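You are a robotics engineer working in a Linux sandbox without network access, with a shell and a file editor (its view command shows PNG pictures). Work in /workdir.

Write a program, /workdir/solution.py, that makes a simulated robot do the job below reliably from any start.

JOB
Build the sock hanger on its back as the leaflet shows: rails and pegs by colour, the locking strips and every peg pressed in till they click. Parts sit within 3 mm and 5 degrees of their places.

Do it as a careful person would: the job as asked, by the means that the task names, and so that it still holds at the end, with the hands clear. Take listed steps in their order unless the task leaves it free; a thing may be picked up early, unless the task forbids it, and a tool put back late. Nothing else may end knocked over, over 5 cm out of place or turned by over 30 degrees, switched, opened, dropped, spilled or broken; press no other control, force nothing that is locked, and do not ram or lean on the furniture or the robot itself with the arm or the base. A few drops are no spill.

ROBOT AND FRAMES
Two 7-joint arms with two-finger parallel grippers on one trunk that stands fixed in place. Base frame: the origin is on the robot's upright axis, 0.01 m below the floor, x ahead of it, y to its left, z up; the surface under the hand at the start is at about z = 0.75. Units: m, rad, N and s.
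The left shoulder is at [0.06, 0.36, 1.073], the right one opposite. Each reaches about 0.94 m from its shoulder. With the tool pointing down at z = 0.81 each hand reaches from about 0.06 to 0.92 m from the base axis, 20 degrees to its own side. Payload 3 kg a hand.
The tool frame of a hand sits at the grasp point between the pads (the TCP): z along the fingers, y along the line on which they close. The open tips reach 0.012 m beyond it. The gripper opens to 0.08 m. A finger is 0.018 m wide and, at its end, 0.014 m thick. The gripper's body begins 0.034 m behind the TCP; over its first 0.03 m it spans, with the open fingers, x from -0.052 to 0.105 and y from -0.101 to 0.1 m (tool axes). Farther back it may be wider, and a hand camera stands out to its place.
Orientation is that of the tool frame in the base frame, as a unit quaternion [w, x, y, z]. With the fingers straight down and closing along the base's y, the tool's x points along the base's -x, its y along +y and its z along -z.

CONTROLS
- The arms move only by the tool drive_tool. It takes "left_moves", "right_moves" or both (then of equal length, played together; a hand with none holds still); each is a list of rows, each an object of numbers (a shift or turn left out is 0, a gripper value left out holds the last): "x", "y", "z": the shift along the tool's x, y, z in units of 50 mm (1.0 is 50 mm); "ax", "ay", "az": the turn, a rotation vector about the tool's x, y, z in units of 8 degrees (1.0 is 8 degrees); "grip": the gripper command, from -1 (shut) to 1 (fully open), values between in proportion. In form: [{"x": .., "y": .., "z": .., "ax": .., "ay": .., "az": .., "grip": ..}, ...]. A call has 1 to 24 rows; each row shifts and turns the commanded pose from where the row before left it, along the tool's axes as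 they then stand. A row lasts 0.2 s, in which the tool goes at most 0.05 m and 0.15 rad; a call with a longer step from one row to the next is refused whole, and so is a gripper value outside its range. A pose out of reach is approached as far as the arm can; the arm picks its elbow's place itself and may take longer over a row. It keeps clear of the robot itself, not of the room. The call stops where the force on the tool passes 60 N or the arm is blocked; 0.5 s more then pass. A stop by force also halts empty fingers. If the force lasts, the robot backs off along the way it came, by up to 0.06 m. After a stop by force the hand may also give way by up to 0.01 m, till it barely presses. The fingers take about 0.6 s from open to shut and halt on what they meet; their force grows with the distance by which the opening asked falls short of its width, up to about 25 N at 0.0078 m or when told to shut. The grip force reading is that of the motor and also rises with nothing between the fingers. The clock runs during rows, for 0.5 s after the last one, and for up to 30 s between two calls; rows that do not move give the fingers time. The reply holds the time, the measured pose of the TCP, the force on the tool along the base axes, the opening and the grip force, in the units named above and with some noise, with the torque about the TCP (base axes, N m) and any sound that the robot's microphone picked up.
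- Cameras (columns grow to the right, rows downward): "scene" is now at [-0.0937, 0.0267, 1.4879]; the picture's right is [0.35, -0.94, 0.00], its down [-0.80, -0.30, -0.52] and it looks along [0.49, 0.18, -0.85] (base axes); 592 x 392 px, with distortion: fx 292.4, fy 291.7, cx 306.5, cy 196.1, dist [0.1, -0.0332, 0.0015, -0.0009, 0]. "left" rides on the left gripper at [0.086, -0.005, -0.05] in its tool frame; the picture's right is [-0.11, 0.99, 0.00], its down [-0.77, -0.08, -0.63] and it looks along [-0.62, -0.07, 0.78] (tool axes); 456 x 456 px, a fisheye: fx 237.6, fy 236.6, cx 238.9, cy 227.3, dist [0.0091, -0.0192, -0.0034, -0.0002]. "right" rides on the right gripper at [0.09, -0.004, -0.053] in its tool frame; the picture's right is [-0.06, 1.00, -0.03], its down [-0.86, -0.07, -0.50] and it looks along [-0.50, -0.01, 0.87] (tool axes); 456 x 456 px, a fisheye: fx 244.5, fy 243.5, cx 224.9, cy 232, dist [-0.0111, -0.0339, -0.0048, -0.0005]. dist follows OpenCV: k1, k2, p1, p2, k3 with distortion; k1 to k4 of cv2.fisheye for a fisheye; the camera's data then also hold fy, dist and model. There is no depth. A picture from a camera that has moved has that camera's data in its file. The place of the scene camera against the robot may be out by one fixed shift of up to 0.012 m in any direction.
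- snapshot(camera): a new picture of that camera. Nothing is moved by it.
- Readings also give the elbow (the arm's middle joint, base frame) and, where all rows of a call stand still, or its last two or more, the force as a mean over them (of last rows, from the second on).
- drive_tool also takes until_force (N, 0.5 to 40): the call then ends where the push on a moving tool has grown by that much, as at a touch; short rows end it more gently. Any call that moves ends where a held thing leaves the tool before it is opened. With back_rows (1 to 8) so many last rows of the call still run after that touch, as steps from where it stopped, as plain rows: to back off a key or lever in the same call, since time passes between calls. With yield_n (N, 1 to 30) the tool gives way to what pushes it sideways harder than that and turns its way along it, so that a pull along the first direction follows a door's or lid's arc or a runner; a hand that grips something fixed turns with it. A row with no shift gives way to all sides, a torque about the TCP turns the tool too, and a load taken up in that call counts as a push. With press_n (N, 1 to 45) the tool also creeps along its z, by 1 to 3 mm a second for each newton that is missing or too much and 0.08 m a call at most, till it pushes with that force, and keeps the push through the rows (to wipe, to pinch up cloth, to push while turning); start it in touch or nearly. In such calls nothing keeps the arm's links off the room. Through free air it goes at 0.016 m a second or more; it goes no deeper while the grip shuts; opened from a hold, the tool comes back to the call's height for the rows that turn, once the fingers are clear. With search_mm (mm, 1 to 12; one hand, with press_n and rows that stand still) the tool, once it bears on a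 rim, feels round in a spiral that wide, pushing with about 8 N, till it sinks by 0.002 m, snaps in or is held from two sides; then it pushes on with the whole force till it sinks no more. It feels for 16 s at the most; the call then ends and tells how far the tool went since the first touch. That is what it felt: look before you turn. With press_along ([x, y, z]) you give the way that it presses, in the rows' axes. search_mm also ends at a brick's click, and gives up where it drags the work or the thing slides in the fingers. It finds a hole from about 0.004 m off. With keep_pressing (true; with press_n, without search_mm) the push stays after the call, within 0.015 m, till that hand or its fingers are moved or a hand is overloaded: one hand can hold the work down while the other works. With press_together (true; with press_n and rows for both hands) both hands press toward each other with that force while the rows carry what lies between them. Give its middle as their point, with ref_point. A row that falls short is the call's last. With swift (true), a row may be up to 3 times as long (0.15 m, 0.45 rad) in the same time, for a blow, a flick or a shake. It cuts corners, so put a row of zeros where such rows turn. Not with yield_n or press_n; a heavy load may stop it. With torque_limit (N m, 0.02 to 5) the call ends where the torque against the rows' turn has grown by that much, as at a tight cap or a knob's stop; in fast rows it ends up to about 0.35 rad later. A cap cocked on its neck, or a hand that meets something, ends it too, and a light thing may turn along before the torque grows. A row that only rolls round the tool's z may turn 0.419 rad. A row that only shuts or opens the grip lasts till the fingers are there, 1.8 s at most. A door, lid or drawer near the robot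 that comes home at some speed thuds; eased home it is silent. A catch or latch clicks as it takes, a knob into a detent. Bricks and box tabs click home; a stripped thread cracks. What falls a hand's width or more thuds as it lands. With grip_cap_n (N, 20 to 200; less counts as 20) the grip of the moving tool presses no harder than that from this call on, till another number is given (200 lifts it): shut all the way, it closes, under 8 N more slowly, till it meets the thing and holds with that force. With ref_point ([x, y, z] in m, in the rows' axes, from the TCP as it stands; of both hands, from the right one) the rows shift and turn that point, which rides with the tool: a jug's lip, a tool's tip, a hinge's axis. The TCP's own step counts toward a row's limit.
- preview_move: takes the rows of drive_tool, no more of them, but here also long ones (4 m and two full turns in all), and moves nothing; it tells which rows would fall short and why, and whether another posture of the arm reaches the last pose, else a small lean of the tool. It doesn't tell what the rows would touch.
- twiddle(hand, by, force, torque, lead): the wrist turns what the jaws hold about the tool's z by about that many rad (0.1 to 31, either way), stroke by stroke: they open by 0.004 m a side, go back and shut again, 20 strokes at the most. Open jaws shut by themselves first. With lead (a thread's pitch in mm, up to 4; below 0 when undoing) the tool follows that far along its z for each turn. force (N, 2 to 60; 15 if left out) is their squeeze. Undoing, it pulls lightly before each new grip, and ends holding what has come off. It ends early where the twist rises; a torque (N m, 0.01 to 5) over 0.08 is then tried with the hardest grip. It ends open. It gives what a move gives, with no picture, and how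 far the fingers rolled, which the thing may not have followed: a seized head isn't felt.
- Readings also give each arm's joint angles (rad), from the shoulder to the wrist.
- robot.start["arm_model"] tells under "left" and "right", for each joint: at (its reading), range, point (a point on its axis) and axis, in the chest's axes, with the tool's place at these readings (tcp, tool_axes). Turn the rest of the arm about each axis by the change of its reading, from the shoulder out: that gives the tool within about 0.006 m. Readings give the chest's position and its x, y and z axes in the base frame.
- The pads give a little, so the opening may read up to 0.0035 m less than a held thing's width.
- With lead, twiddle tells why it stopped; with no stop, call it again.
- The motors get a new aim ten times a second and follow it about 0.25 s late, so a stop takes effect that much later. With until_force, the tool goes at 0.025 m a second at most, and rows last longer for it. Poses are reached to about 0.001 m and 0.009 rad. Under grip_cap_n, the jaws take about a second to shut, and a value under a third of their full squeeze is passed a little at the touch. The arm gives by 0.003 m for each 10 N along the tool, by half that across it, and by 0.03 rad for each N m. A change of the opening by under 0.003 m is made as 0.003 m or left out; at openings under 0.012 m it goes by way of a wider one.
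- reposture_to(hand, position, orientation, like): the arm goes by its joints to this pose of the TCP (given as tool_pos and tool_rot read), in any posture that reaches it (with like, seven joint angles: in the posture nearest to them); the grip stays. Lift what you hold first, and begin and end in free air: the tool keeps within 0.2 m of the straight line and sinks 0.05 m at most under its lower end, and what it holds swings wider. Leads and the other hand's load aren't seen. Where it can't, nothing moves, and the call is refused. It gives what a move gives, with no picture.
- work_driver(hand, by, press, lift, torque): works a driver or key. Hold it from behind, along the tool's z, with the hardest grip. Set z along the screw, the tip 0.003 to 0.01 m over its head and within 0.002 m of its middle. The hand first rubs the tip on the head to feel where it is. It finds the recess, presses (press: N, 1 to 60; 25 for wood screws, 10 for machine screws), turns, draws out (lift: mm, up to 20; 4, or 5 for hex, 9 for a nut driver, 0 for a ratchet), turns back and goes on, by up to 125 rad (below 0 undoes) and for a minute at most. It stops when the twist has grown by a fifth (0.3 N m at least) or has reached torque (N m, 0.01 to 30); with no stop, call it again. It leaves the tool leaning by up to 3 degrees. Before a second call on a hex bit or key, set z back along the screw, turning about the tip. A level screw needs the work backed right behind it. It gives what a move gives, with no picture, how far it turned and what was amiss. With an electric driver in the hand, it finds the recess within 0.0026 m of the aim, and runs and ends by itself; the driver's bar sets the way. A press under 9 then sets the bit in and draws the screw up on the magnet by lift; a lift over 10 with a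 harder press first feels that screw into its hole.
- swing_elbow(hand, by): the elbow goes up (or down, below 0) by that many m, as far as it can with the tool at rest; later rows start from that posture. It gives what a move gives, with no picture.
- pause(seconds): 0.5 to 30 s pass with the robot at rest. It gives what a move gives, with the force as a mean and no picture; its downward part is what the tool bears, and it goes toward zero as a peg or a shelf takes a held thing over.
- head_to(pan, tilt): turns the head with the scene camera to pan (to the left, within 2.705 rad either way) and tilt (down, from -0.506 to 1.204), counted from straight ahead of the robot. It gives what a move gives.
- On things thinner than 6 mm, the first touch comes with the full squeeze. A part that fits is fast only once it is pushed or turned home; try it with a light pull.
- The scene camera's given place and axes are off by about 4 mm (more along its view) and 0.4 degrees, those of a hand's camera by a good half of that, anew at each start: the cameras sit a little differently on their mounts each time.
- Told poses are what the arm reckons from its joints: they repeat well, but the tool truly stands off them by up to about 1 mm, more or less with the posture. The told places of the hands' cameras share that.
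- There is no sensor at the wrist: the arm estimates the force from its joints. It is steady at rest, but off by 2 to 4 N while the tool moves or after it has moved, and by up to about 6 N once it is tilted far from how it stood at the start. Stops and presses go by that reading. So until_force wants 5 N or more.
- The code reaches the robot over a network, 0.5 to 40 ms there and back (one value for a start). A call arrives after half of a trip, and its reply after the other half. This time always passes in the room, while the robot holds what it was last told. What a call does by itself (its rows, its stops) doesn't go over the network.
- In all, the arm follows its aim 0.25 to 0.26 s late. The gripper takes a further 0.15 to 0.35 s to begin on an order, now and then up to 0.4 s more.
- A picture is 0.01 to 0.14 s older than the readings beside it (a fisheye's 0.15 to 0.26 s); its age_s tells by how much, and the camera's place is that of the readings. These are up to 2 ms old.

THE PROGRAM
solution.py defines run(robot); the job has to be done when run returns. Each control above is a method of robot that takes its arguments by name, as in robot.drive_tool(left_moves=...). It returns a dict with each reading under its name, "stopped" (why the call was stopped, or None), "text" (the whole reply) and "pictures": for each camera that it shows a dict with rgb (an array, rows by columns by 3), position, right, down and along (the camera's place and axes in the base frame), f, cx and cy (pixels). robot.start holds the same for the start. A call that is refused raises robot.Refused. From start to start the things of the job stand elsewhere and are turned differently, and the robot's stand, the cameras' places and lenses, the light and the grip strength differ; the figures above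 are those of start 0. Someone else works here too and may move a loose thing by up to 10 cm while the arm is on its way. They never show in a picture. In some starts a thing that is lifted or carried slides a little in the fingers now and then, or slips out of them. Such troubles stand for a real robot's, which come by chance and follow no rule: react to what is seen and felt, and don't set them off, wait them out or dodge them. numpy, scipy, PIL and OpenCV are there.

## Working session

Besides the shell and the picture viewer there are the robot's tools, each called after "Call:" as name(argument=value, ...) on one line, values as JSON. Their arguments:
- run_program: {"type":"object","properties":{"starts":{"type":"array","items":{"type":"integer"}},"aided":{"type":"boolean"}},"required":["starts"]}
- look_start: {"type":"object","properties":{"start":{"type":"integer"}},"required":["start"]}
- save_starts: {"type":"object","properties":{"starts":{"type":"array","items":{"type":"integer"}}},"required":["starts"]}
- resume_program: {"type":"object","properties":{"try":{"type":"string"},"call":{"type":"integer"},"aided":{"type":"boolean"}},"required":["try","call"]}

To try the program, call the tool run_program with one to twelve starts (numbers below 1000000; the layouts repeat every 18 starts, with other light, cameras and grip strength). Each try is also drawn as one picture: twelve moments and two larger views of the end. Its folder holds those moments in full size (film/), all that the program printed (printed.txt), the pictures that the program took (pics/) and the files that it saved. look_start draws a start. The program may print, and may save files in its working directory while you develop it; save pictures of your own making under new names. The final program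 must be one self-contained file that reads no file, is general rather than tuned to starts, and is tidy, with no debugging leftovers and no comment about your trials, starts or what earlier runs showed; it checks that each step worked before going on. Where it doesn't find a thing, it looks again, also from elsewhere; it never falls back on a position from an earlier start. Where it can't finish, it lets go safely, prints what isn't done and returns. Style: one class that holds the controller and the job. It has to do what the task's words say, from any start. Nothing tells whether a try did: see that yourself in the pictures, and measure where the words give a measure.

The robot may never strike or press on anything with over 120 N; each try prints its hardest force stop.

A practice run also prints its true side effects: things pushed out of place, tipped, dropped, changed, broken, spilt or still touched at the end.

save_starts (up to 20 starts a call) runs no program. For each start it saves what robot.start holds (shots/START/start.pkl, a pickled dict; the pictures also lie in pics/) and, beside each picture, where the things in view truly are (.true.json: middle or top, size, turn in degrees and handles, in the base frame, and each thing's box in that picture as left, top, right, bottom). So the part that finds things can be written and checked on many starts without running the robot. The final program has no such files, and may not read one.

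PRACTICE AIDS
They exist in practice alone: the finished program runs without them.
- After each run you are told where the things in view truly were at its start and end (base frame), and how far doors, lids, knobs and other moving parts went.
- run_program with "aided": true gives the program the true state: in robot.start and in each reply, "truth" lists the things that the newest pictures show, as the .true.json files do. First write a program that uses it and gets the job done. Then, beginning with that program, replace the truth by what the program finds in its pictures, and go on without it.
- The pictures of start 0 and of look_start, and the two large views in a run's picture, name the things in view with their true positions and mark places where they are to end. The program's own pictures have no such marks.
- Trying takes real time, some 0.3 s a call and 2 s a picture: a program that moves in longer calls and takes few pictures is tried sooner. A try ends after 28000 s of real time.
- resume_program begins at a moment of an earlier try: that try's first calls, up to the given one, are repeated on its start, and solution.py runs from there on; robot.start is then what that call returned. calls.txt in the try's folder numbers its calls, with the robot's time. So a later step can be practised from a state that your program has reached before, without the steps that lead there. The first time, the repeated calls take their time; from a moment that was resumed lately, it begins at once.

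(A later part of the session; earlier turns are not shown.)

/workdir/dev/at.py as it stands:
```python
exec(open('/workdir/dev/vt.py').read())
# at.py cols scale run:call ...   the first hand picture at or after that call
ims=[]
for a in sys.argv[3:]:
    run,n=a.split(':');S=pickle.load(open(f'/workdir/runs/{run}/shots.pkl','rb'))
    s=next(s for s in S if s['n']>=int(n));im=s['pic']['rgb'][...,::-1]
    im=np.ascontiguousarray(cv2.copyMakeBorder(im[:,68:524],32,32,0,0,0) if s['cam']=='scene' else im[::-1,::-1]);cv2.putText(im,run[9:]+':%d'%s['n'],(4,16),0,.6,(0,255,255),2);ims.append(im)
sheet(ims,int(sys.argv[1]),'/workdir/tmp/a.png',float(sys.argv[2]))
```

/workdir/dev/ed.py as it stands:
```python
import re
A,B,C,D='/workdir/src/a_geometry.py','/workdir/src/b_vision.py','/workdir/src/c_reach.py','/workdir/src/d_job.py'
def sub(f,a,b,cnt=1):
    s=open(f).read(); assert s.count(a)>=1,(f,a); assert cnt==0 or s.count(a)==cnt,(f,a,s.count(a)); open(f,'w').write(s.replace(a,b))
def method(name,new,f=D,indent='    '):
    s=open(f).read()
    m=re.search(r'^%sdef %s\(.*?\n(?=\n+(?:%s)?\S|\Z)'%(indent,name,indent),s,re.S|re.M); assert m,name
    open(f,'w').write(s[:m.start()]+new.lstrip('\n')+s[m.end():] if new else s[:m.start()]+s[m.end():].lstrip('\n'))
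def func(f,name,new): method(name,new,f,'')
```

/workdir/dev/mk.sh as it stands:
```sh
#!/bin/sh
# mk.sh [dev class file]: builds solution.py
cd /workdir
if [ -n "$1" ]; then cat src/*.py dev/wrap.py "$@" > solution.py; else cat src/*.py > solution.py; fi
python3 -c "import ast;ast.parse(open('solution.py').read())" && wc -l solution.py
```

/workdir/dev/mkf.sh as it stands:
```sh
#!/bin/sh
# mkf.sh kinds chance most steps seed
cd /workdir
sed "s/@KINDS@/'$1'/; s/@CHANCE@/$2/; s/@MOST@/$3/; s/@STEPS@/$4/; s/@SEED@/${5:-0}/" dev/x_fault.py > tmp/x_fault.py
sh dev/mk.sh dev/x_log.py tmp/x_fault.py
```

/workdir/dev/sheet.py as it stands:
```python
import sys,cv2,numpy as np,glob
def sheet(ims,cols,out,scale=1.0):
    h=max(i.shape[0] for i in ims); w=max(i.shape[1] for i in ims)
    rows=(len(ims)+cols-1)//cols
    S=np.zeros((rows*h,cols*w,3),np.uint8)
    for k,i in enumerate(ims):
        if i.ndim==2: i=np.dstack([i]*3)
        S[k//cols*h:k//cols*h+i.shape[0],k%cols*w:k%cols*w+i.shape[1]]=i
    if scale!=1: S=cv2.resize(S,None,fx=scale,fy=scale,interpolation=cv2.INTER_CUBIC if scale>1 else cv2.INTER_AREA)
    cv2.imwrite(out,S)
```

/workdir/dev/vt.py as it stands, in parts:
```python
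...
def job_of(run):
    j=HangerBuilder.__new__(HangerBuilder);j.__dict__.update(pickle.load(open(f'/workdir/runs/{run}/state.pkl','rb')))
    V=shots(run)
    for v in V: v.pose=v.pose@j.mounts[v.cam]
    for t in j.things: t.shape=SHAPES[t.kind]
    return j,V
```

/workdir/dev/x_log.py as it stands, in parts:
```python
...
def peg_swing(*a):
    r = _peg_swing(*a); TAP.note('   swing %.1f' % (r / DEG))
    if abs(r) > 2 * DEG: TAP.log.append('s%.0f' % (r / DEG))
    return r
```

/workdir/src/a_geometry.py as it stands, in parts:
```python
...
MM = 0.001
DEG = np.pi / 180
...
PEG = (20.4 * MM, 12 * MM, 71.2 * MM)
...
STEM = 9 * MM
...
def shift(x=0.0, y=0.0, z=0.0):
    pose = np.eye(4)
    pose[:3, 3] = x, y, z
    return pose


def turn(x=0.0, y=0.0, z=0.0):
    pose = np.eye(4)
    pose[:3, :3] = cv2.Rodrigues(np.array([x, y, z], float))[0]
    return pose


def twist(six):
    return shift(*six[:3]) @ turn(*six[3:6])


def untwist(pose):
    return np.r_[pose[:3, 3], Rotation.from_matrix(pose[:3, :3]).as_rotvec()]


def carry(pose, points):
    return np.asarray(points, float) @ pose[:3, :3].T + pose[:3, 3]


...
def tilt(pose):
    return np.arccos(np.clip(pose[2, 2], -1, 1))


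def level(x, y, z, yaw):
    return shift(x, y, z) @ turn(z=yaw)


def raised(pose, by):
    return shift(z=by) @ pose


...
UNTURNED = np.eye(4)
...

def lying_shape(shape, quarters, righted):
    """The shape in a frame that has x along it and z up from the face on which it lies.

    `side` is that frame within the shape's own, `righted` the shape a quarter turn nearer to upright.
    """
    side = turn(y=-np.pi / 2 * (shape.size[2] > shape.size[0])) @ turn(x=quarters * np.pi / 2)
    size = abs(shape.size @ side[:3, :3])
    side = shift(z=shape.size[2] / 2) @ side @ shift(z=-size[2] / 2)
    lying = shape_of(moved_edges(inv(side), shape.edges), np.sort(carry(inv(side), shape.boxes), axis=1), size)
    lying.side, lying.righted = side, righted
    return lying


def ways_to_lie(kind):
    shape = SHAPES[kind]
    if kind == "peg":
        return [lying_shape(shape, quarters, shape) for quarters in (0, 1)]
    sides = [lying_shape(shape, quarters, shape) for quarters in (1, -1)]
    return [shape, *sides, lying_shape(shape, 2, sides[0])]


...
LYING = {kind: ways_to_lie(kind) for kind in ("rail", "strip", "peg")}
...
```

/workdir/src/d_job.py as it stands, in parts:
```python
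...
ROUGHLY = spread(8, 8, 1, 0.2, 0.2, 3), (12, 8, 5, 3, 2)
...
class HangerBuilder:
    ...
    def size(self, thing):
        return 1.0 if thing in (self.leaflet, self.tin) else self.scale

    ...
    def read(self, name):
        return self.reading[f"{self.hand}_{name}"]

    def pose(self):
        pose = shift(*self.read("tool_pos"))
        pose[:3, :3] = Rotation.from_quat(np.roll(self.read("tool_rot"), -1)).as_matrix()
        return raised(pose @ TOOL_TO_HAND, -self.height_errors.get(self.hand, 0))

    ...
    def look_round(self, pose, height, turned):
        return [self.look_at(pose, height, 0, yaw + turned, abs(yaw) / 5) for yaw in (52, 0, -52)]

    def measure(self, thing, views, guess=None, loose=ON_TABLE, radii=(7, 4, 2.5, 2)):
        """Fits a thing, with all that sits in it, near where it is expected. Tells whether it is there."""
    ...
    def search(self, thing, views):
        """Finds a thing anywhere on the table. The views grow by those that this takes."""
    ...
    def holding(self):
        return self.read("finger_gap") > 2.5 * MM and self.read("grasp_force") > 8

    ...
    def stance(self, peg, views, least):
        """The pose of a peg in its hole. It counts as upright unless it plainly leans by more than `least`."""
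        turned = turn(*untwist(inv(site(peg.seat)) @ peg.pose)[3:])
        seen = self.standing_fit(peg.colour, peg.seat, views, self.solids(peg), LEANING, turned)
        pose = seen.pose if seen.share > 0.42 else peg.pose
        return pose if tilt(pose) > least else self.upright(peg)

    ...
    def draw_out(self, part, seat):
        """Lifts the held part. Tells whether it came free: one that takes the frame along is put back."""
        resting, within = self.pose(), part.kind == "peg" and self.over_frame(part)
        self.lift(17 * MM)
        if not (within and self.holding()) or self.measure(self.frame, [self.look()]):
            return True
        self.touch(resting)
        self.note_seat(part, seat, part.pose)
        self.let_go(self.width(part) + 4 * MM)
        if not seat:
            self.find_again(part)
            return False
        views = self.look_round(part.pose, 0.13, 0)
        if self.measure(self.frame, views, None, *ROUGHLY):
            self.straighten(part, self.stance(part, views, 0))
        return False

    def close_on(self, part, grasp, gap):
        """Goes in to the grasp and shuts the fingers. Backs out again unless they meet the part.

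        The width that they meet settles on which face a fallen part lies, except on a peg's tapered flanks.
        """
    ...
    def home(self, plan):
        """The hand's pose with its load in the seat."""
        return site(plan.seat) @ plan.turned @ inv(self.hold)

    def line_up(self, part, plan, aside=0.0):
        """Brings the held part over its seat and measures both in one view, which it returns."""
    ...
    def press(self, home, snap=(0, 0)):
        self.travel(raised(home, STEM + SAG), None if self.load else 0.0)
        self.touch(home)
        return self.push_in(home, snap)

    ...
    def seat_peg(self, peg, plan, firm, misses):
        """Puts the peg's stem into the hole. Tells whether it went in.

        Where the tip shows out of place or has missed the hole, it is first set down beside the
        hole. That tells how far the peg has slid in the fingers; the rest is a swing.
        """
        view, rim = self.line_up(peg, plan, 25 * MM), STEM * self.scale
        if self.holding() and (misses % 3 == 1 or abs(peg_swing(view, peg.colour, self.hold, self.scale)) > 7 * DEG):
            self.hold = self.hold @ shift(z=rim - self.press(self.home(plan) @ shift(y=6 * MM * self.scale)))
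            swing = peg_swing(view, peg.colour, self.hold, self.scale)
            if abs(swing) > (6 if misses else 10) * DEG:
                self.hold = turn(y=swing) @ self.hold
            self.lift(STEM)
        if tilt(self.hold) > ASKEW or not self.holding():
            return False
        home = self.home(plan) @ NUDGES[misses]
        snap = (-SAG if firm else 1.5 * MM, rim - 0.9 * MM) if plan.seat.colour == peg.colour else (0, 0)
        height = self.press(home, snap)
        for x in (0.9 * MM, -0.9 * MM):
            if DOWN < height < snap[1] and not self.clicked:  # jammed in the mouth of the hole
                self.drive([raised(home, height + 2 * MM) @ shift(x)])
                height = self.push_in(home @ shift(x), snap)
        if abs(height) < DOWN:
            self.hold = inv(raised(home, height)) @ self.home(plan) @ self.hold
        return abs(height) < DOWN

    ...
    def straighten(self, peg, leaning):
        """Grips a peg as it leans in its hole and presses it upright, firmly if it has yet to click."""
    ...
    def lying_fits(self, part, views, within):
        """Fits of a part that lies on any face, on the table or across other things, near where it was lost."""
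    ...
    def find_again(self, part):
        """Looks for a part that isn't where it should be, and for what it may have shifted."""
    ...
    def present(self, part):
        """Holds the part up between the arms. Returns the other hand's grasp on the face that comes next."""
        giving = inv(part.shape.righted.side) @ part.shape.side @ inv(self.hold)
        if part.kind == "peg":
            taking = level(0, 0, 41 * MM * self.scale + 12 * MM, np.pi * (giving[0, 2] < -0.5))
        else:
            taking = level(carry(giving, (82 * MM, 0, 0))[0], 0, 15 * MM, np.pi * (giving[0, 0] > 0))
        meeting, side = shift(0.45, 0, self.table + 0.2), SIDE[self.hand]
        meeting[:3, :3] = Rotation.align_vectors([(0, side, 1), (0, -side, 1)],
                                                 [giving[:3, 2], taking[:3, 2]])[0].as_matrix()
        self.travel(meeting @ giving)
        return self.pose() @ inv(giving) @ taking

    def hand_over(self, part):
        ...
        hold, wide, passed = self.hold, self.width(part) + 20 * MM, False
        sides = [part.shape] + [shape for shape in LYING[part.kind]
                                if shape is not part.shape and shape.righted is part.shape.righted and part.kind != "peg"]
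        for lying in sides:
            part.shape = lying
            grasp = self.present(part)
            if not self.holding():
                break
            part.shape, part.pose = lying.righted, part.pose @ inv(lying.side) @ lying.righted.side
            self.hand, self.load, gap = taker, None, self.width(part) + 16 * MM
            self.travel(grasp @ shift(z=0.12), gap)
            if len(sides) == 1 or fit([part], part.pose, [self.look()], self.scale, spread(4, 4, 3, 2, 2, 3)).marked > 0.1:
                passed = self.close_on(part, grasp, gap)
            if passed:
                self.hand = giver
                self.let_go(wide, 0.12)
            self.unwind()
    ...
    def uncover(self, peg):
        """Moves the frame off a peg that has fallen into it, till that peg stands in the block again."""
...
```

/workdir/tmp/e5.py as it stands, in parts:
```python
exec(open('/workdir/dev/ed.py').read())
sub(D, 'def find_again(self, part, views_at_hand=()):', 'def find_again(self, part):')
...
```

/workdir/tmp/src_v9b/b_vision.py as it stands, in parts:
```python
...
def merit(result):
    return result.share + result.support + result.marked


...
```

Call:
run_program(starts=[169,174,175,176,177], aided=true)

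```text
start 169: the program ran to its end; ended at 1784 s after 883 calls; force stops 0; side effects: none; picture: runs/047_start169/film.png
truly, at the start (base frame, m): hanger frame middle [0.63, 0.185, 0.759], turned -83.0 degrees; blue rail middle [0.502, 0.457, 0.753], turned -55.0 degrees; yellow rail middle [0.452, 0.148, 0.753], turned 11.0 degrees; green rail middle [0.68, 0.374, 0.753], turned -66.0 degrees; pink rail middle [0.481, 0.347, 0.753], turned -82.0 degrees; blue swivel peg middle [0.714, -0.076, 0.786], turned 40.0 degrees; blue swivel peg middle [0.709, -0.007, 0.786], turned -24.0 degrees; blue swivel peg middle [0.788, -0.134, 0.786], turned 177.0 degrees; yellow swivel peg middle [0.677, -0.048, 0.786], turned -50.0 degrees; yellow swivel peg middle [0.682, -0.117, 0.786], turned -141.0 degrees; yellow swivel peg middle [0.746, -0.036, 0.786], turned -12.0 degrees; green swivel peg middle [0.751, -0.105, 0.786], turned -124.0 degrees; green swivel peg middle [0.82, -0.094, 0.786], turned 5.0 degrees; green swivel peg middle [0.645, -0.088, 0.786], turned -74.0 degrees; pink swivel peg middle [0.756, -0.175, 0.786], turned 170.0 degrees; pink swivel peg middle [0.719, -0.146, 0.786], turned -158.0 degrees
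truly, at the end (base frame, m): hanger frame middle [0.622, 0.179, 0.759], turned -81.0 degrees; blue rail middle [0.607, 0.279, 0.76], turned -81.0 degrees; yellow rail middle [0.617, 0.212, 0.76], turned 99.0 degrees; green rail middle [0.628, 0.145, 0.76], turned -81.0 degrees; pink rail middle [0.638, 0.078, 0.76], turned -81.0 degrees; blue swivel peg middle [0.559, 0.271, 0.791], turned 98.0 degrees; blue swivel peg middle [0.607, 0.279, 0.791], turned -81.0 degrees; blue swivel peg middle [0.655, 0.286, 0.791], turned 98.0 degrees; yellow swivel peg middle [0.665, 0.219, 0.792], turned 98.0 degrees; yellow swivel peg middle [0.617, 0.212, 0.792], turned -82.0 degrees; yellow swivel peg middle [0.569, 0.204, 0.791], turned -82.0 degrees; green swivel peg middle [0.58, 0.138, 0.792], turned -81.0 degrees; green swivel peg middle [0.628, 0.145, 0.792], turned 99.0 degrees; green swivel peg middle [0.677, 0.153, 0.792], turned -81.0 degrees; pink swivel peg middle [0.589, 0.07, 0.792], turned 99.0 degrees; pink swivel peg middle [0.637, 0.078, 0.791], turned -81.0 degrees
The sock hanger is built.
s0.936 G44 (SHORT@16)(search wood block@24)(search white leaflet@52)(search blue rail@54)(search yellow rail@56)(search green rail@56)(search pink rail@56)(search orange strip 1@56)(search orange strip 2@56) gRl. yR(LOST@77)(face 0 t0 z-0)?l. bRl. pRlw. oSl.P! oSl.P! bPl..^6.0@248! bPl<DROP@266>(LOST@266)(face 0 t0 z-2)[room@273 c10 gPlf9.0][room@291 c9l(down@297)(LOST@301)(face 1 t0 z0)]l(down@314)(LOST@318)(face 0 t0 z-1)l{kick@345 z5 t3}Hf5.8f0.2f0.2f8.7l.! bPr<DROP@431>(LOST@431)(face 1 t35 z10)r(down@451)(LOST@456)(face 1 t0 z1)r{kick@480 z3 t0}Hf3.8! | yPls3.s3! yPrs-3! yPr<thud@565><DROP@566>(hand over failed@568)(LOST@568)(face 0 t0 z-1)r{kick@633 z4 t3}Hf4.5! |/2.0:3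 gPr.! gPr./4.9:0ls-3! gPr<thud@736><DROP@737>(LOST@737)(face 0 t0 z-1)l(down@754)(LOST@758)(face 0 t0 z-1)l{kick@784 z5 t3}Hf4.8! | pPr! pP/3.7:0rs4.! pPr! | tilts

start 174: the program ran to its end; ended at 1652 s after 833 calls; force stops 1, the hardest at 60 N; side effects: none; picture: runs/047_start174/film.png
truly, at the start (base frame, m): hanger frame middle [0.658, 0.047, 0.757], turned -71.0 degrees; blue rail middle [0.655, 0.238, 0.75], turned -75.0 degrees; yellow rail middle [0.68, 0.299, 0.75], turned 96.0 degrees; green rail middle [0.711, 0.43, 0.75], turned 79.0 degrees; pink rail middle [0.817, 0.111, 0.75], turned 32.0 degrees; blue swivel peg middle [0.642, -0.332, 0.788], turned 132.0 degrees; blue swivel peg middle [0.7, -0.34, 0.788], turned 172.0 degrees; blue swivel peg middle [0.78, -0.191, 0.788], turned 143.0 degrees; yellow swivel peg middle [0.715, -0.235, 0.788], turned 96.0 degrees; yellow swivel peg middle [0.657, -0.227, 0.788], turned -114.0 degrees; yellow swivel peg middle [0.765, -0.296, 0.788], turned 74.0 degrees; green swivel peg middle [0.649, -0.279, 0.788], turned -84.0 degrees; green swivel peg middle [0.773, -0.244, 0.788], turned -103.0 degrees; green swivel peg middle [0.665, -0.174, 0.788], turned -15.0 degrees; pink swivel peg middle [0.707, -0.288, 0.788], turned 41.0 degrees; pink swivel peg middle [0.723, -0.183, 0.788], turned -71.0 degrees
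truly, at the end (base frame, m): hanger frame middle [0.657, 0.055, 0.757], turned -72.0 degrees; blue rail middle [0.62, 0.164, 0.759], turned -72.0 degrees; yellow rail middle [0.644, 0.092, 0.759], turned 109.0 degrees; green rail middle [0.669, 0.019, 0.759], turned 109.0 degrees; pink rail middle [0.693, -0.053, 0.759], turned 108.0 degrees; blue swivel peg middle [0.568, 0.147, 0.794], turned 109.0 degrees; blue swivel peg middle [0.62, 0.164, 0.794], turned -72.0 degrees; blue swivel peg middle [0.673, 0.182, 0.794], turned 109.0 degrees; yellow swivel peg middle [0.697, 0.109, 0.794], turned -72.0 degrees; yellow swivel peg middle [0.644, 0.092, 0.794], turned -72.0 degrees; yellow swivel peg middle [0.592, 0.074, 0.794], turned 109.0 degrees; green swivel peg middle [0.721, 0.037, 0.794], turned -71.0 degrees; green swivel peg middle [0.669, 0.019, 0.794], turned -72.0 degrees; green swivel peg middle [0.616, 0.001, 0.794], turned -72.0 degrees; pink swivel peg middle [0.745, -0.036, 0.794], turned 109.0 degrees; pink swivel peg middle [0.693, -0.053, 0.794], turned -72.0 degrees
The sock hanger is built.
s1.061 G42  yR(LOST@53)(face 0 t0 z-1)?l. gRlw. bRl. pRl(h -2 1 p0)w. oSl.P! oSl.P! bPr.^6.2@248! bPr<DROP@270>(LOST@270)(face 0 t0 z-0)r(down@285)(LOST@290)(face 0 t0 z-0)r{kick@316 z1 t3}Hf0.5s-4! bPr<thud@352><DROP@353>(LOST@353)(face 1 t0 z1)[room@367 c13 gPrf9.9]r(LOST@390)(face 1 t0 z1)w(LOST@401)(face 1 t0 z0)(DRAG@397 c7 [16. -8. -2.])w(LOST@413)(face 1 t0 z1)(DRAG@409 c8 [ 12. -14.  -1.])r(down@427)(LOST@431)(face 1 t0 z1)rHf-0.1! | yPr! yPr<DROP@521>(LOST@521)(face 1 t30 z14)[room@528 c9][CART@528(search white frame@541) [-6.  1.  0.]](LOST@541)(face 1 t0 z2) yPlHf-2.6f9.9[CART@586(search white frame@597) [0. 1. 0.]]r.! yPr! | gPr<DROP@674>(LOST@674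)(face seat t0 z8)r! gPr! gPr! | pPr.! pPr! pPr! | tilts

start 175: the program ran to its end; ended at 1194 s after 560 calls; force stops 0; side effects: none; picture: runs/047_start175/film.png
truly, at the start (base frame, m): hanger frame middle [0.566, 0.119, 0.743], turned -84.0 degrees; blue rail middle [0.658, 0.395, 0.737], turned 89.0 degrees; yellow rail middle [0.499, 0.303, 0.737], turned 117.0 degrees; green rail middle [0.402, 0.101, 0.737], turned 2.0 degrees; pink rail middle [0.718, 0.153, 0.737], turned 164.0 degrees; blue swivel peg middle [0.652, -0.112, 0.771], turned 102.0 degrees; blue swivel peg middle [0.644, -0.158, 0.771], turned -97.0 degrees; blue swivel peg middle [0.584, -0.195, 0.771], turned 129.0 degrees; yellow swivel peg middle [0.694, -0.168, 0.771], turned 25.0 degrees; yellow swivel peg middle [0.661, -0.066, 0.771], turned -92.0 degrees; yellow swivel peg middle [0.611, -0.056, 0.771], turned 101.0 degrees; green swivel peg middle [0.686, -0.214, 0.771], turned -55.0 degrees; green swivel peg middle [0.593, -0.148, 0.771], turned 54.0 degrees; green swivel peg middle [0.635, -0.204, 0.771], turned -13.0 degrees; pink swivel peg middle [0.712, -0.076, 0.771], turned -3.0 degrees; pink swivel peg middle [0.602, -0.102, 0.771], turned 30.0 degrees
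truly, at the end (base frame, m): hanger frame middle [0.563, 0.118, 0.743], turned -81.0 degrees; blue rail middle [0.548, 0.218, 0.745], turned 98.0 degrees; yellow rail middle [0.559, 0.151, 0.745], turned 98.0 degrees; green rail middle [0.569, 0.085, 0.745], turned 99.0 degrees; pink rail middle [0.578, 0.017, 0.745], turned -82.0 degrees; blue swivel peg middle [0.596, 0.225, 0.776], turned 98.0 degrees; blue swivel peg middle [0.548, 0.218, 0.776], turned -82.0 degrees; blue swivel peg middle [0.5, 0.211, 0.776], turned -82.0 degrees; yellow swivel peg middle [0.694, -0.168, 0.771], turned 25.0 degrees; yellow swivel peg middle [0.596, 0.054, 0.746], turned -82.0 degrees; yellow swivel peg middle [0.61, -0.056, 0.771], turned 101.0 degrees; green swivel peg middle [0.685, -0.214, 0.771], turned -55.0 degrees; green swivel peg middle [0.592, -0.149, 0.771], turned 54.0 degrees; green swivel peg middle [0.634, -0.205, 0.771], turned -13.0 degrees; pink swivel peg middle [0.712, -0.076, 0.771], turned -3.0 degrees; pink swivel peg middle [0.601, -0.103, 0.771], turned 29.0 degrees
Stopped: too many looks. Not put in: yellow peg, yellow peg, yellow peg, green peg, green peg, green peg, pink peg, pink peg, pink peg.
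s0.937 G46  gRl. yRlw. bRlw. pRl. oSl! oSl! bPl<DROP@167>(LOST@167)(face 1 t27 z13)lHf2.7^8.3@219.! bPr<DROP@265>(LOST@265)(face 0 t20 z7)r(down@279)(LOST@284)(face 0 t0 z-1)r{kick@309 z5 t3}Hf4.5s-2! bPl! | yPl<DROP@365>(LOST@365)(face 1 t21 z11)(LOST@386)(face 1 t24 z11)(WEDGED@381)?(LOST@403)(face 1 t23 z11)(WEDGED@398)?(LOST@420)(face 1 t24 z10)(WEDGED@415)?(LOST@437)(face 1 t22 z11)(WEDGED@432)?(LOST@454)(face 1 t24 z11)(WEDGED@449)?(LOST@471)(face 1 t24 z12)(WEDGED@466)?(LOST@488)(face 1 t23 z11)(WEDGED@483)?(LOST@505)(face 1 t23 z11)(WEDGED@500)?(LOST@522)(face 1 t23 z11)(WEDGED@517)?(LOST@539)(face 1 t20 z11)(WEDGED@534)? tilts 68,

start 176: the program ran to its end; ended at 1812 s after 891 calls; force stops 0; side effects: none; picture: runs/047_start176/film.png
truly, at the start (base frame, m): hanger frame middle [0.631, 0.245, 0.761], turned -89.0 degrees; blue rail middle [0.669, 0.488, 0.754], turned -83.0 degrees; yellow rail middle [0.655, 0.439, 0.754], turned -88.0 degrees; green rail middle [0.563, 0.692, 0.754], turned -100.0 degrees; pink rail middle [0.48, 0.257, 0.754], turned 10.0 degrees; blue swivel peg middle [0.606, -0.1, 0.791], turned -166.0 degrees; blue swivel peg middle [0.516, -0.173, 0.791], turned -13.0 degrees; blue swivel peg middle [0.639, -0.168, 0.791], turned 119.0 degrees; yellow swivel peg middle [0.676, -0.074, 0.791], turned -25.0 degrees; yellow swivel peg middle [0.573, -0.032, 0.791], turned -153.0 degrees; yellow swivel peg middle [0.625, -0.053, 0.791], turned 173.0 degrees; green swivel peg middle [0.587, -0.147, 0.791], turned 70.0 degrees; green swivel peg middle [0.62, -0.215, 0.791], turned -15.0 degrees; green swivel peg middle [0.535, -0.126, 0.791], turned 101.0 degrees; pink swivel peg middle [0.568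, -0.194, 0.791], turned 130.0 degrees; pink swivel peg middle [0.657, -0.121, 0.791], turned -17.0 degrees
truly, at the end (base frame, m): hanger frame middle [0.632, 0.25, 0.761], turned -90.0 degrees; blue rail middle [0.632, 0.36, 0.763], turned -90.0 degrees; yellow rail middle [0.632, 0.287, 0.763], turned -90.0 degrees; green rail middle [0.632, 0.213, 0.763], turned -90.0 degrees; pink rail middle [0.631, 0.141, 0.763], turned 90.0 degrees; blue swivel peg middle [0.58, 0.36, 0.796], turned -90.0 degrees; blue swivel peg middle [0.632, 0.36, 0.798], turned 90.0 degrees; blue swivel peg middle [0.685, 0.36, 0.797], turned 90.0 degrees; yellow swivel peg middle [0.579, 0.287, 0.797], turned 89.0 degrees; yellow swivel peg middle [0.632, 0.287, 0.797], turned 90.0 degrees; yellow swivel peg middle [0.685, 0.287, 0.796], turned -90.0 degrees; green swivel peg middle [0.579, 0.213, 0.798], turned 90.0 degrees; green swivel peg middle [0.632, 0.213, 0.797], turned -90.0 degrees; green swivel peg middle [0.684, 0.213, 0.796], turned 90.0 degrees; pink swivel peg middle [0.684, 0.141, 0.796], turned 90.0 degrees; pink swivel peg middle [0.632, 0.141, 0.797], turned 90.0 degrees
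The sock hanger is built.
s1.011 G43  yRl. gRl. bRl. pRl. oSl! oSl! bPl..s-3! bPl<DROP@193>(LOST@193)(face 1 t14 z8)l(down@214)(LOST@218)(face 1 t0 z1)lHf1.1s2f9.2ls-2! bPls-2! | yPl<DROP@313>(LOST@313)(face 1 t0 z22)l(down@327)(LOST@332)(face 1 t0 z0)l(down@346)(LOST@350)(face 1 t0 z1)lHf1.4f9.5ls-2.! yP{kick@432 z-1 t3}l<DROP@435>(LOST@435)(face 0 t0 z-0)l(down@455)(LOST@459)(face 0 t0 z-1)lHf-1.5s20f3.1s-21f3.3s-18f-3.0f5.7f-3.1s-2f0.0f8.9l! yPl<DROP@585>(LOST@585)(face 1 t16 z7)[room@592 c40][CART@592(search white frame@601) [-1.  1.  0.]](LOST@601)(face 1 t0 z1) yPl(down@614)(LOST@618)(face 1 t0 z0)lHf-0.5s3f9.0[CART@665(search white frame@677) [2. 1. 1.]](SHORT@678)l! | gPl! gP{kick@720 z-0 t3}r.l! gPl! | pPl..! pPl.s3! pP{kick@853 z-1 t4}l! |/3.1:4. tilts

start 177: the program ran to its end; ended at 1552 s after 862 calls; force stops 0; side effects: none; picture: runs/047_start177/film.png
truly, at the start (base frame, m): hanger frame middle [0.599, 0.264, 0.751], turned -88.0 degrees; blue rail middle [0.555, 0.451, 0.744], turned 82.0 degrees; yellow rail middle [0.437, 0.174, 0.744], turned 12.0 degrees; green rail middle [0.527, 0.569, 0.744], turned 102.0 degrees; pink rail middle [0.445, 0.489, 0.744], turned -68.0 degrees; blue swivel peg middle [0.66, -0.132, 0.779], turned 6.0 degrees; blue swivel peg middle [0.553, -0.153, 0.779], turned -180.0 degrees; blue swivel peg middle [0.65, -0.084, 0.779], turned -179.0 degrees; yellow swivel peg middle [0.578, 0.002, 0.779], turned -81.0 degrees; yellow swivel peg middle [0.544, -0.105, 0.779], turned 42.0 degrees; yellow swivel peg middle [0.606, -0.142, 0.779], turned 43.0 degrees; green swivel peg middle [0.534, -0.057, 0.779], turned -168.0 degrees; green swivel peg middle [0.64, -0.036, 0.779],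 turned -129.0 degrees; green swivel peg middle [0.525, -0.008, 0.779], turned -135.0 degrees; pink swivel peg middle [0.631, 0.013, 0.779], turned -67.0 degrees; pink swivel peg middle [0.587, -0.046, 0.779], turned -11.0 degrees
truly, at the end (base frame, m): hanger frame middle [0.594, 0.263, 0.751], turned -89.0 degrees; blue rail middle [0.592, 0.37, 0.752], turned 91.0 degrees; yellow rail middle [0.593, 0.298, 0.752], turned 91.0 degrees; green rail middle [0.595, 0.228, 0.752], turned 91.0 degrees; pink rail middle [0.597, 0.157, 0.752], turned -89.0 degrees; blue swivel peg middle [0.643, 0.371, 0.785], turned 91.0 degrees; blue swivel peg middle [0.592, 0.37, 0.785], turned -89.0 degrees; blue swivel peg middle [0.541, 0.369, 0.785], turned 91.0 degrees; yellow swivel peg middle [0.645, 0.299, 0.785], turned -89.0 degrees; yellow swivel peg middle [0.593, 0.298, 0.785], turned -89.0 degrees; yellow swivel peg middle [0.542, 0.297, 0.785], turned -89.0 degrees; green swivel peg middle [0.646, 0.229, 0.785], turned -88.0 degrees; green swivel peg middle [0.595, 0.228, 0.785], turned -89.0 degrees; green swivel peg middle [0.544, 0.227, 0.785], turned -89.0 degrees; pink swivel peg middle [0.546, 0.155, 0.785], turned -88.0 degrees; pink swivel peg middle [0.597, 0.157, 0.785], turned 92.0 degrees
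The sock hanger is built.
s0.981 G37  gRlw. yRl. bRlw. pRlw. oSl! oSl! bPls-2.s-2! bPl<thud@198><DROP@199>(LOST@199)(face seat t0 z7)l! bPl<DROP@235>(LOST@235)(face 1 t18 z18)l(down@249)(LOST@253)(face 1 t0 z0)lHf1.4f0.1f8.7ls-2! | yPl<DROP@352>(LOST@352)(face 1 t13 z7)l(down@365)(LOST@370)(face 1 t0 z0)lHf0.7f-0.0s24f0.2s24f4.6s-25f4.2s-20f4.3f-4.0s-5f0.6s-4f8.3l.! yPl<DROP@521>(LOST@521)(face 1 t35 z16)[room@535 c14][CART@535(search white frame@544) [ 1. -1.  0.]](LOST@544)(face 1 t0 z1) yPl(down@557)(LOST@561)(face 1 t0 z-0)lHf0.2f8.7[CART@607(search white frame@620) [ 1. -1.  0.]](SHORT@621)l! yPl! | gPl.! gPl.! gPls-2! | pPl..! pPls-2.! pPl! | tilts
```

```bash
cd /workdir && python3 dev/tr.py 047_start175 373 15 | grep -v "^ fit"; grep -n "swing\|snapshot" runs/047_start177/trace.txt | grep -B1 "swing -\?[12][0-9]\." | cut -c1-80; python3 dev/at.py 3 0.95 047_start175:369 047_start175:377 047_start175:383 047_start177:395 047_start177:425 047_start176:485
```

```text
373 l 24 256.3 779.0 1041.9 y 65.1 L0.1 0.1 F [-0.1 0.6 0.1] g80.0 0.1 J [-0.6 -0.2 -0.5 2.4 -0.1 1.0 0.1] 
374 l 2 256.3 778.8 1041.8 y 65.1 L0.1 0.1 F [0.1 0.5 0.0] g80.0 0.0 J [-0.6 -0.2 -0.5 2.4 -0.1 1.0 0.1] 
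375 repos l 0 254.4 777.0 1042.8 y 65.3 L-0.1 -0.2 F [0.1 0.5 -0.2] g80.0 0.1 J [0.0 -0.5 -1.1 2.4 -0.5 1.1 0.4] 
376 r 24 582.3 32.7 840.1 y 85.0 L-4.2 20.2 F [-1.3 -0.1 1.7] g35.6 0.1 
377 r 5 596.4 68.1 801.8 y 91.6 L-2.0 21.4 F [0.1 -0.1 1.6] g35.6 0.2 
378 snapshot right #83 take yellow peg 8
379 r 2 598.9 63.7 791.1 y 90.6 L-2.3 20.8 F [-0.6 0.8 1.4] g35.6 0.0 
380 r 1 uf12 600.1 50.8 755.0 y 90.9 L-2.2 21.3 F [0.2 0.8 1.3] g35.6 0.0 
381 r 1 {'grip_cap_n': 42} 600.1 50.9 755.2 y 90.9 L-2.2 21.3 F [-0.1 0.9 0.9] g17.3 39.1 
382 r 3 600.2 50.5 772.5 y 90.9 L-2.2 21.5 F [-0.5 1.9 -2.1] g17.3 39.0 
383 snapshot right #84 out
384 r 2 uf7 600.6 51.1 755.9 y 90.9 L-2.2 21.3 F [0.6 0.9 0.6] g17.3 39.2 STOP 
385 r 1 600.6 51.3 754.8 y 90.9 L-2.2 21.3 F [0.4 0.5 1.7] g23.3 0.1 
386 r 5 597.8 69.2 801.7 y 90.9 L-2.2 21.3 F [0.1 0.4 0.3] g23.3 0.1 
-- LOST yellow peg 8
387 r 7 601.5 55.8 860.7 y 88.7 L-0.1 10.4 F [-2.0 0.9 1.2] g80.0 0.2 
1099:418 snapshot right #86 line yellow peg 2
1103:   swing 24.0
1117:   swing 24.5
1137:434 snapshot right #87 line yellow peg 2
1141:   swing -25.2
1157:   swing -19.5
```

View /workdir/tmp/a.png

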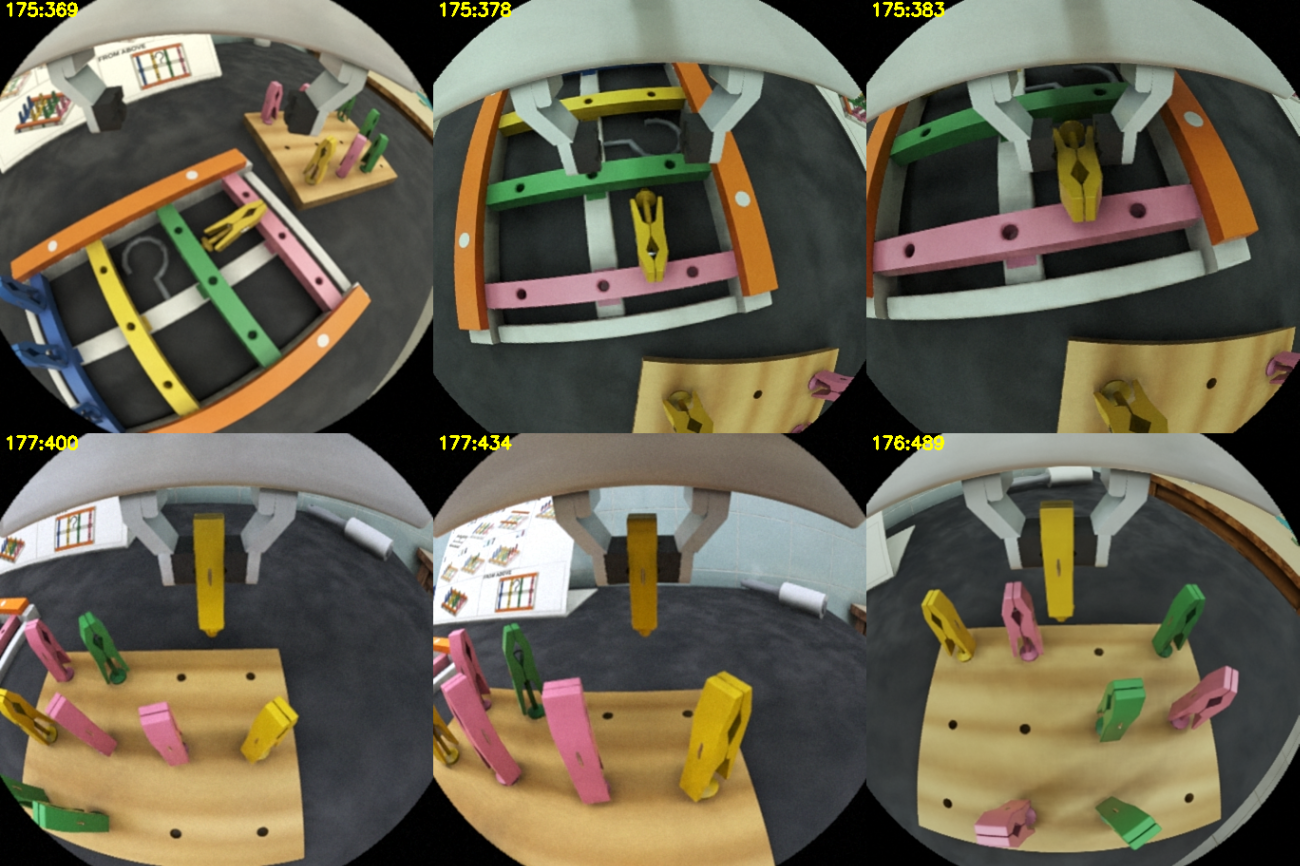

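```bash
cd /workdir && grep -A1 "^383 snap\|^400 snap\|^417 snap\|^434 snap" runs/047_start175/trace.txt | cut -c1-170; cat > tmp/w175.py <<'EOF'
exec(open('/workdir/dev/vt.py').read())
j,V=job_of('047_start175')
for n in (378,383,400):
    v=next(v for v in V if v.n==n); print(n,[(t['name'],t['centre'],t['tilt']) for t in v.truth if 'frame' in t['name'] or t['tilt']>3])
EOF
python3 tmp/w175.py; cat > tmp/outs.py <<'EOF'
import re,glob,numpy as np
R=[]
for f in sorted(glob.glob('/workdir/runs/04[1-9]*/trace.txt')):
    L=open(f).read().split('\n')
    for a,b in zip(L,L[1:]):
        if re.match(r'\d+ snapshot \w+ #\d+ out',a) and 'fit white frame' in b:
            m=re.search(r'sup (\S+) share (\S+)',b); R.append((float(m[1]),float(m[2]),f.split('/')[3],a.split()[0]))
print(len(R),np.percentile([r[0] for r in R],[5,25,50])); print([r for r in sorted(R) if '175' not in r[2]][:14])
EOF
python3 tmp/outs.py
```

```text
383 snapshot right #84 out
      fit white frame 10 v 1 at [562.6 115.1 732. ] 5.7 d [-1.08 -0.37  1.69 -0.08  0.02  0.46] sup 0.07 share 0.27 n 451
--
400 snapshot right #90 out
      fit white frame 10 v 1 at [565.3 114.1 738.6] 5.2 d [ 0.17 -0.78  8.23 -0.61  0.21  0.19] sup 0.25 share 0.43 n 452
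--
417 snapshot right #96 out
      fit white frame 10 v 1 at [566.1 114.8 737.3] 5.5 d [ 0.54 -0.02  7.01 -0.48  0.04  0.26] sup 0.28 share 0.42 n 466
--
434 snapshot right #102 out
      fit white frame 10 v 1 at [565.1 114.4 734.6] 6.6 d [-1.01 -0.02  4.26 -0.16  0.14  1.08] sup 0.25 share 0.43 n 474
378 [('hanger frame', [0.563, 0.116, 0.743], 0), ('yellow swivel peg', [0.6, 0.048, 0.747], 66)]
383 [('hanger frame', [0.563, 0.116, 0.754], 4), ('blue rail', [0.554, 0.217, 0.751], 4), ('yellow rail', [0.56, 0.15, 0.754], 4), ('green rail', [0.567, 0.082, 0.757], 6), ('pink rail', [0.573, 0.015, 0.76], 4), ('blue swivel peg', [0.599, 0.222, 0.785], 6), ('blue swivel peg', [0.552, 0.218, 0.782], 4), ('blue swivel peg', [0.503, 0.214, 0.78], 4), ('yellow swivel peg', [0.599, 0.047, 0.764], 66)]
400 [('hanger frame', [0.564, 0.116, 0.755], 4), ('blue rail', [0.554, 0.217, 0.752], 4), ('yellow rail', [0.561, 0.149, 0.755], 4), ('green rail', [0.567, 0.082, 0.757], 6), ('pink rail', [0.574, 0.014, 0.759], 4), ('blue swivel peg', [0.599, 0.222, 0.787], 6), ('blue swivel peg', [0.552, 0.218, 0.783], 4), ('blue swivel peg', [0.503, 0.213, 0.78], 4), ('yellow swivel peg', [0.6, 0.048, 0.764], 66)]
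129 [0.218 0.63  0.7  ]
[(0.02, 0.19, '041_start167', '206'), (0.05, 0.31, '041_start167', '244'), (0.08, 0.16, '046_start169', '993'), (0.17, 0.33, '041_start167', '224'), (0.19, 0.31, '041_start164', '529'), (0.41, 0.74, '047_start174', '285'), (0.5, 0.65, '045_start171', '276'), (0.52, 0.8, '046_start173', '404'), (0.53, 0.64, '041_start167', '262'), (0.54, 0.72, '041_start167', '335'), (0.55, 0.69, '045_start172', '528'), (0.57, 0.75, '046_start168', '690'), (0.57, 0.76, '046_start173', '665'), (0.59, 0.7, '045_start171', '472')]
```

```bash
cd /workdir && cat > tmp/e6.py <<'EOF'
exec(open('/workdir/dev/ed.py').read())
sub(D, '''        if not seat:
            self.find_again(part)
            return False
        views = self.look_round(part.pose, 0.13, 0)
        if self.measure(self.frame, views, None, *ROUGHLY):
            self.straighten(part, self.stance(part, views, 0))
        return False
''', '''        views = self.look_round(part.pose, 0.13, 0)
        if not self.measure(self.frame, views, None, *ROUGHLY):
            self.search(self.frame, views)
        if seat:
            self.straighten(part, self.stance(part, views, 0))
        else:
            self.uncover(part)
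        return False
''')
sub(D, '''        view, rim = self.line_up(peg, plan, 25 * MM), STEM * self.scale
        if self.holding() and (misses % 3 == 1 or abs(peg_swing(view, peg.colour, self.hold, self.scale)) > 7 * DEG):
            self.hold = self.hold @ shift(z=rim - self.press(self.home(plan) @ shift(y=6 * MM * self.scale)))
            swing = peg_swing(view, peg.colour, self.hold, self.scale)
            if abs(swing) > (6 if misses else 10) * DEG:
                self.hold = turn(y=swing) @ self.hold
''', '''        view, rim = self.line_up(peg, plan, 25 * MM), STEM * self.scale

        def swing():  # the tip doesn't stand out against the wooden block
            return 0.0 if plan.seat.holder is self.block else peg_swing(view, peg.colour, self.hold, self.scale)

        if self.holding() and (misses % 3 == 1 or abs(swing()) > 7 * DEG):
            self.hold = self.hold @ shift(z=rim - self.press(self.home(plan) @ shift(y=6 * MM * self.scale)))
            if abs(swing()) > (6 if misses else 10) * DEG:
                self.hold = turn(y=swing()) @ self.hold
''')
sub(A, 'def lying_shape(shape, quarters, righted):', 'def lying_shape(shape, quarters, righted, rest=UNTURNED):')
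sub(A, 'side = shift(z=shape.size[2] / 2) @ side @ shift(z=-size[2] / 2)\n', 'side = shift(z=shape.size[2] / 2) @ side @ shift(z=-size[2] / 2) @ rest\n')
sub(A, '''        return [lying_shape(shape, quarters, shape) for quarters in (0, 1)]
''', '''        tapered_flank = shift(z=1.1 * MM) @ turn(y=-3 * DEG)
        return [lying_shape(shape, 0, shape, tapered_flank), lying_shape(shape, 1, shape)]
''')
EOF
python3 tmp/e6.py; cat > tmp/t169.py <<'EOF'
exec(open('/workdir/dev/vt.py').read())
for run,name,spans in (('047_start169',None,((319,325),(759,765))),('047_start174',None,((291,297),)),('047_start175',None,((285,291),))):
  j,V=job_of(run)
  for v in V:
    v.pose=raised(v.pose,-j.height_errors.get(v.cam,0))
    if v.hand is not None: v.hand=raised(v.hand,-j.height_errors.get(v.cam,0))
  for a,b in spans:
    vs=[v for v in V if a<=v.n<=b]
    part=next(t for t in j.things if t.name==vs[0].tag[5:]); part.base=None
    T=[t for v in vs for t in v.truth if t['tilt']>60 and t['name'].startswith(part.colour)][0]
    sc=[v for v in vs if v.cam=='scene'][0]; hv=[v for v in vs if v.cam!='scene']
    j.look=lambda c=None: sc
    part.pose=level(*T['centre'],0)
    R=sorted(j.lying_fits(part,hv,.15),key=lambda r:-(merit(r)-min(tilt(r.pose),.1)))
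    r=R[0]; mid=r.pose@inv(r.shape.side*np.array([[1,1,1,j.scale]]*3+[[1,1,1,1]]))@shift(z=PEG[2]/2*j.scale)
    print(run,a,int(r.shape is LYING['peg'][1]),round(float(merit(r)),2),'z %.1f t %.1f'%((r.pose[2,3]-j.table)*1e3,tilt(r.pose)/DEG),'err',np.round(carry(inv(mid),T['centre'])*1e3,1),T['tilt'],j.scale)
EOF
python3 tmp/t169.py
```

```text
Traceback (most recent call last):
  File "/workdir/tmp/t169.py", line 11, in <module>
    sc=[v for v in vs if v.cam=='scene'][0]; hv=[v for v in vs if v.cam!='scene']
       ~~~~~~~~~~~~~~~~~~~~~~~~~~~~~~~~~^^^
IndexError: list index out of range
```

```bash
cd /workdir && sed -i 's/vs=\[v for v in V if a<=v.n<=b\]/vs=[v for v in V if a<=v.n and v.tag.startswith("lost")][:4]/' tmp/t169.py && python3 tmp/t169.py
```

```text
047_start169 319 0 1.47 z 0.0 t 0.0 err [-0.3  0.6  0.8] 93 0.9360679309951687
047_start169 759 0 1.46 z -0.3 t 0.0 err [-0.7  0.5  0. ] 93 0.9360679309951687
047_start174 291 0 1.45 z 0.8 t 0.3 err [-0.1 -0.2  0.3] 93 1.0609369043863743
047_start175 285 0 1.39 z 0.3 t 0.2 err [ 0.2  0.8 -1.6] 93 0.9366606677433902
```

```bash
cd /workdir && cat > tmp/e7.py <<'EOF'
exec(open('/workdir/dev/ed.py').read())
sub(A, '''def ways_to_lie(kind):''', '''def righting(lying, scale):
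    """The frame of the shape that is a quarter turn nearer to upright, within that of the lying one."""
    return twist(untwist(inv(lying.side) @ lying.righted.side) * np.repeat((scale, 1), 3))


def ways_to_lie(kind):''')
sub(D, 'giving = inv(part.shape.righted.side) @ part.shape.side @ inv(self.hold)', 'giving = inv(self.hold @ righting(part.shape, self.scale))')
sub(D, 'part.pose @ inv(lying.side) @ lying.righted.side', 'part.pose @ righting(lying, self.scale)')
EOF
python3 tmp/e7.py; sh dev/mkf.sh "peg rail strip" 0.3 5 6 7
```

```text
1945 solution.py
```

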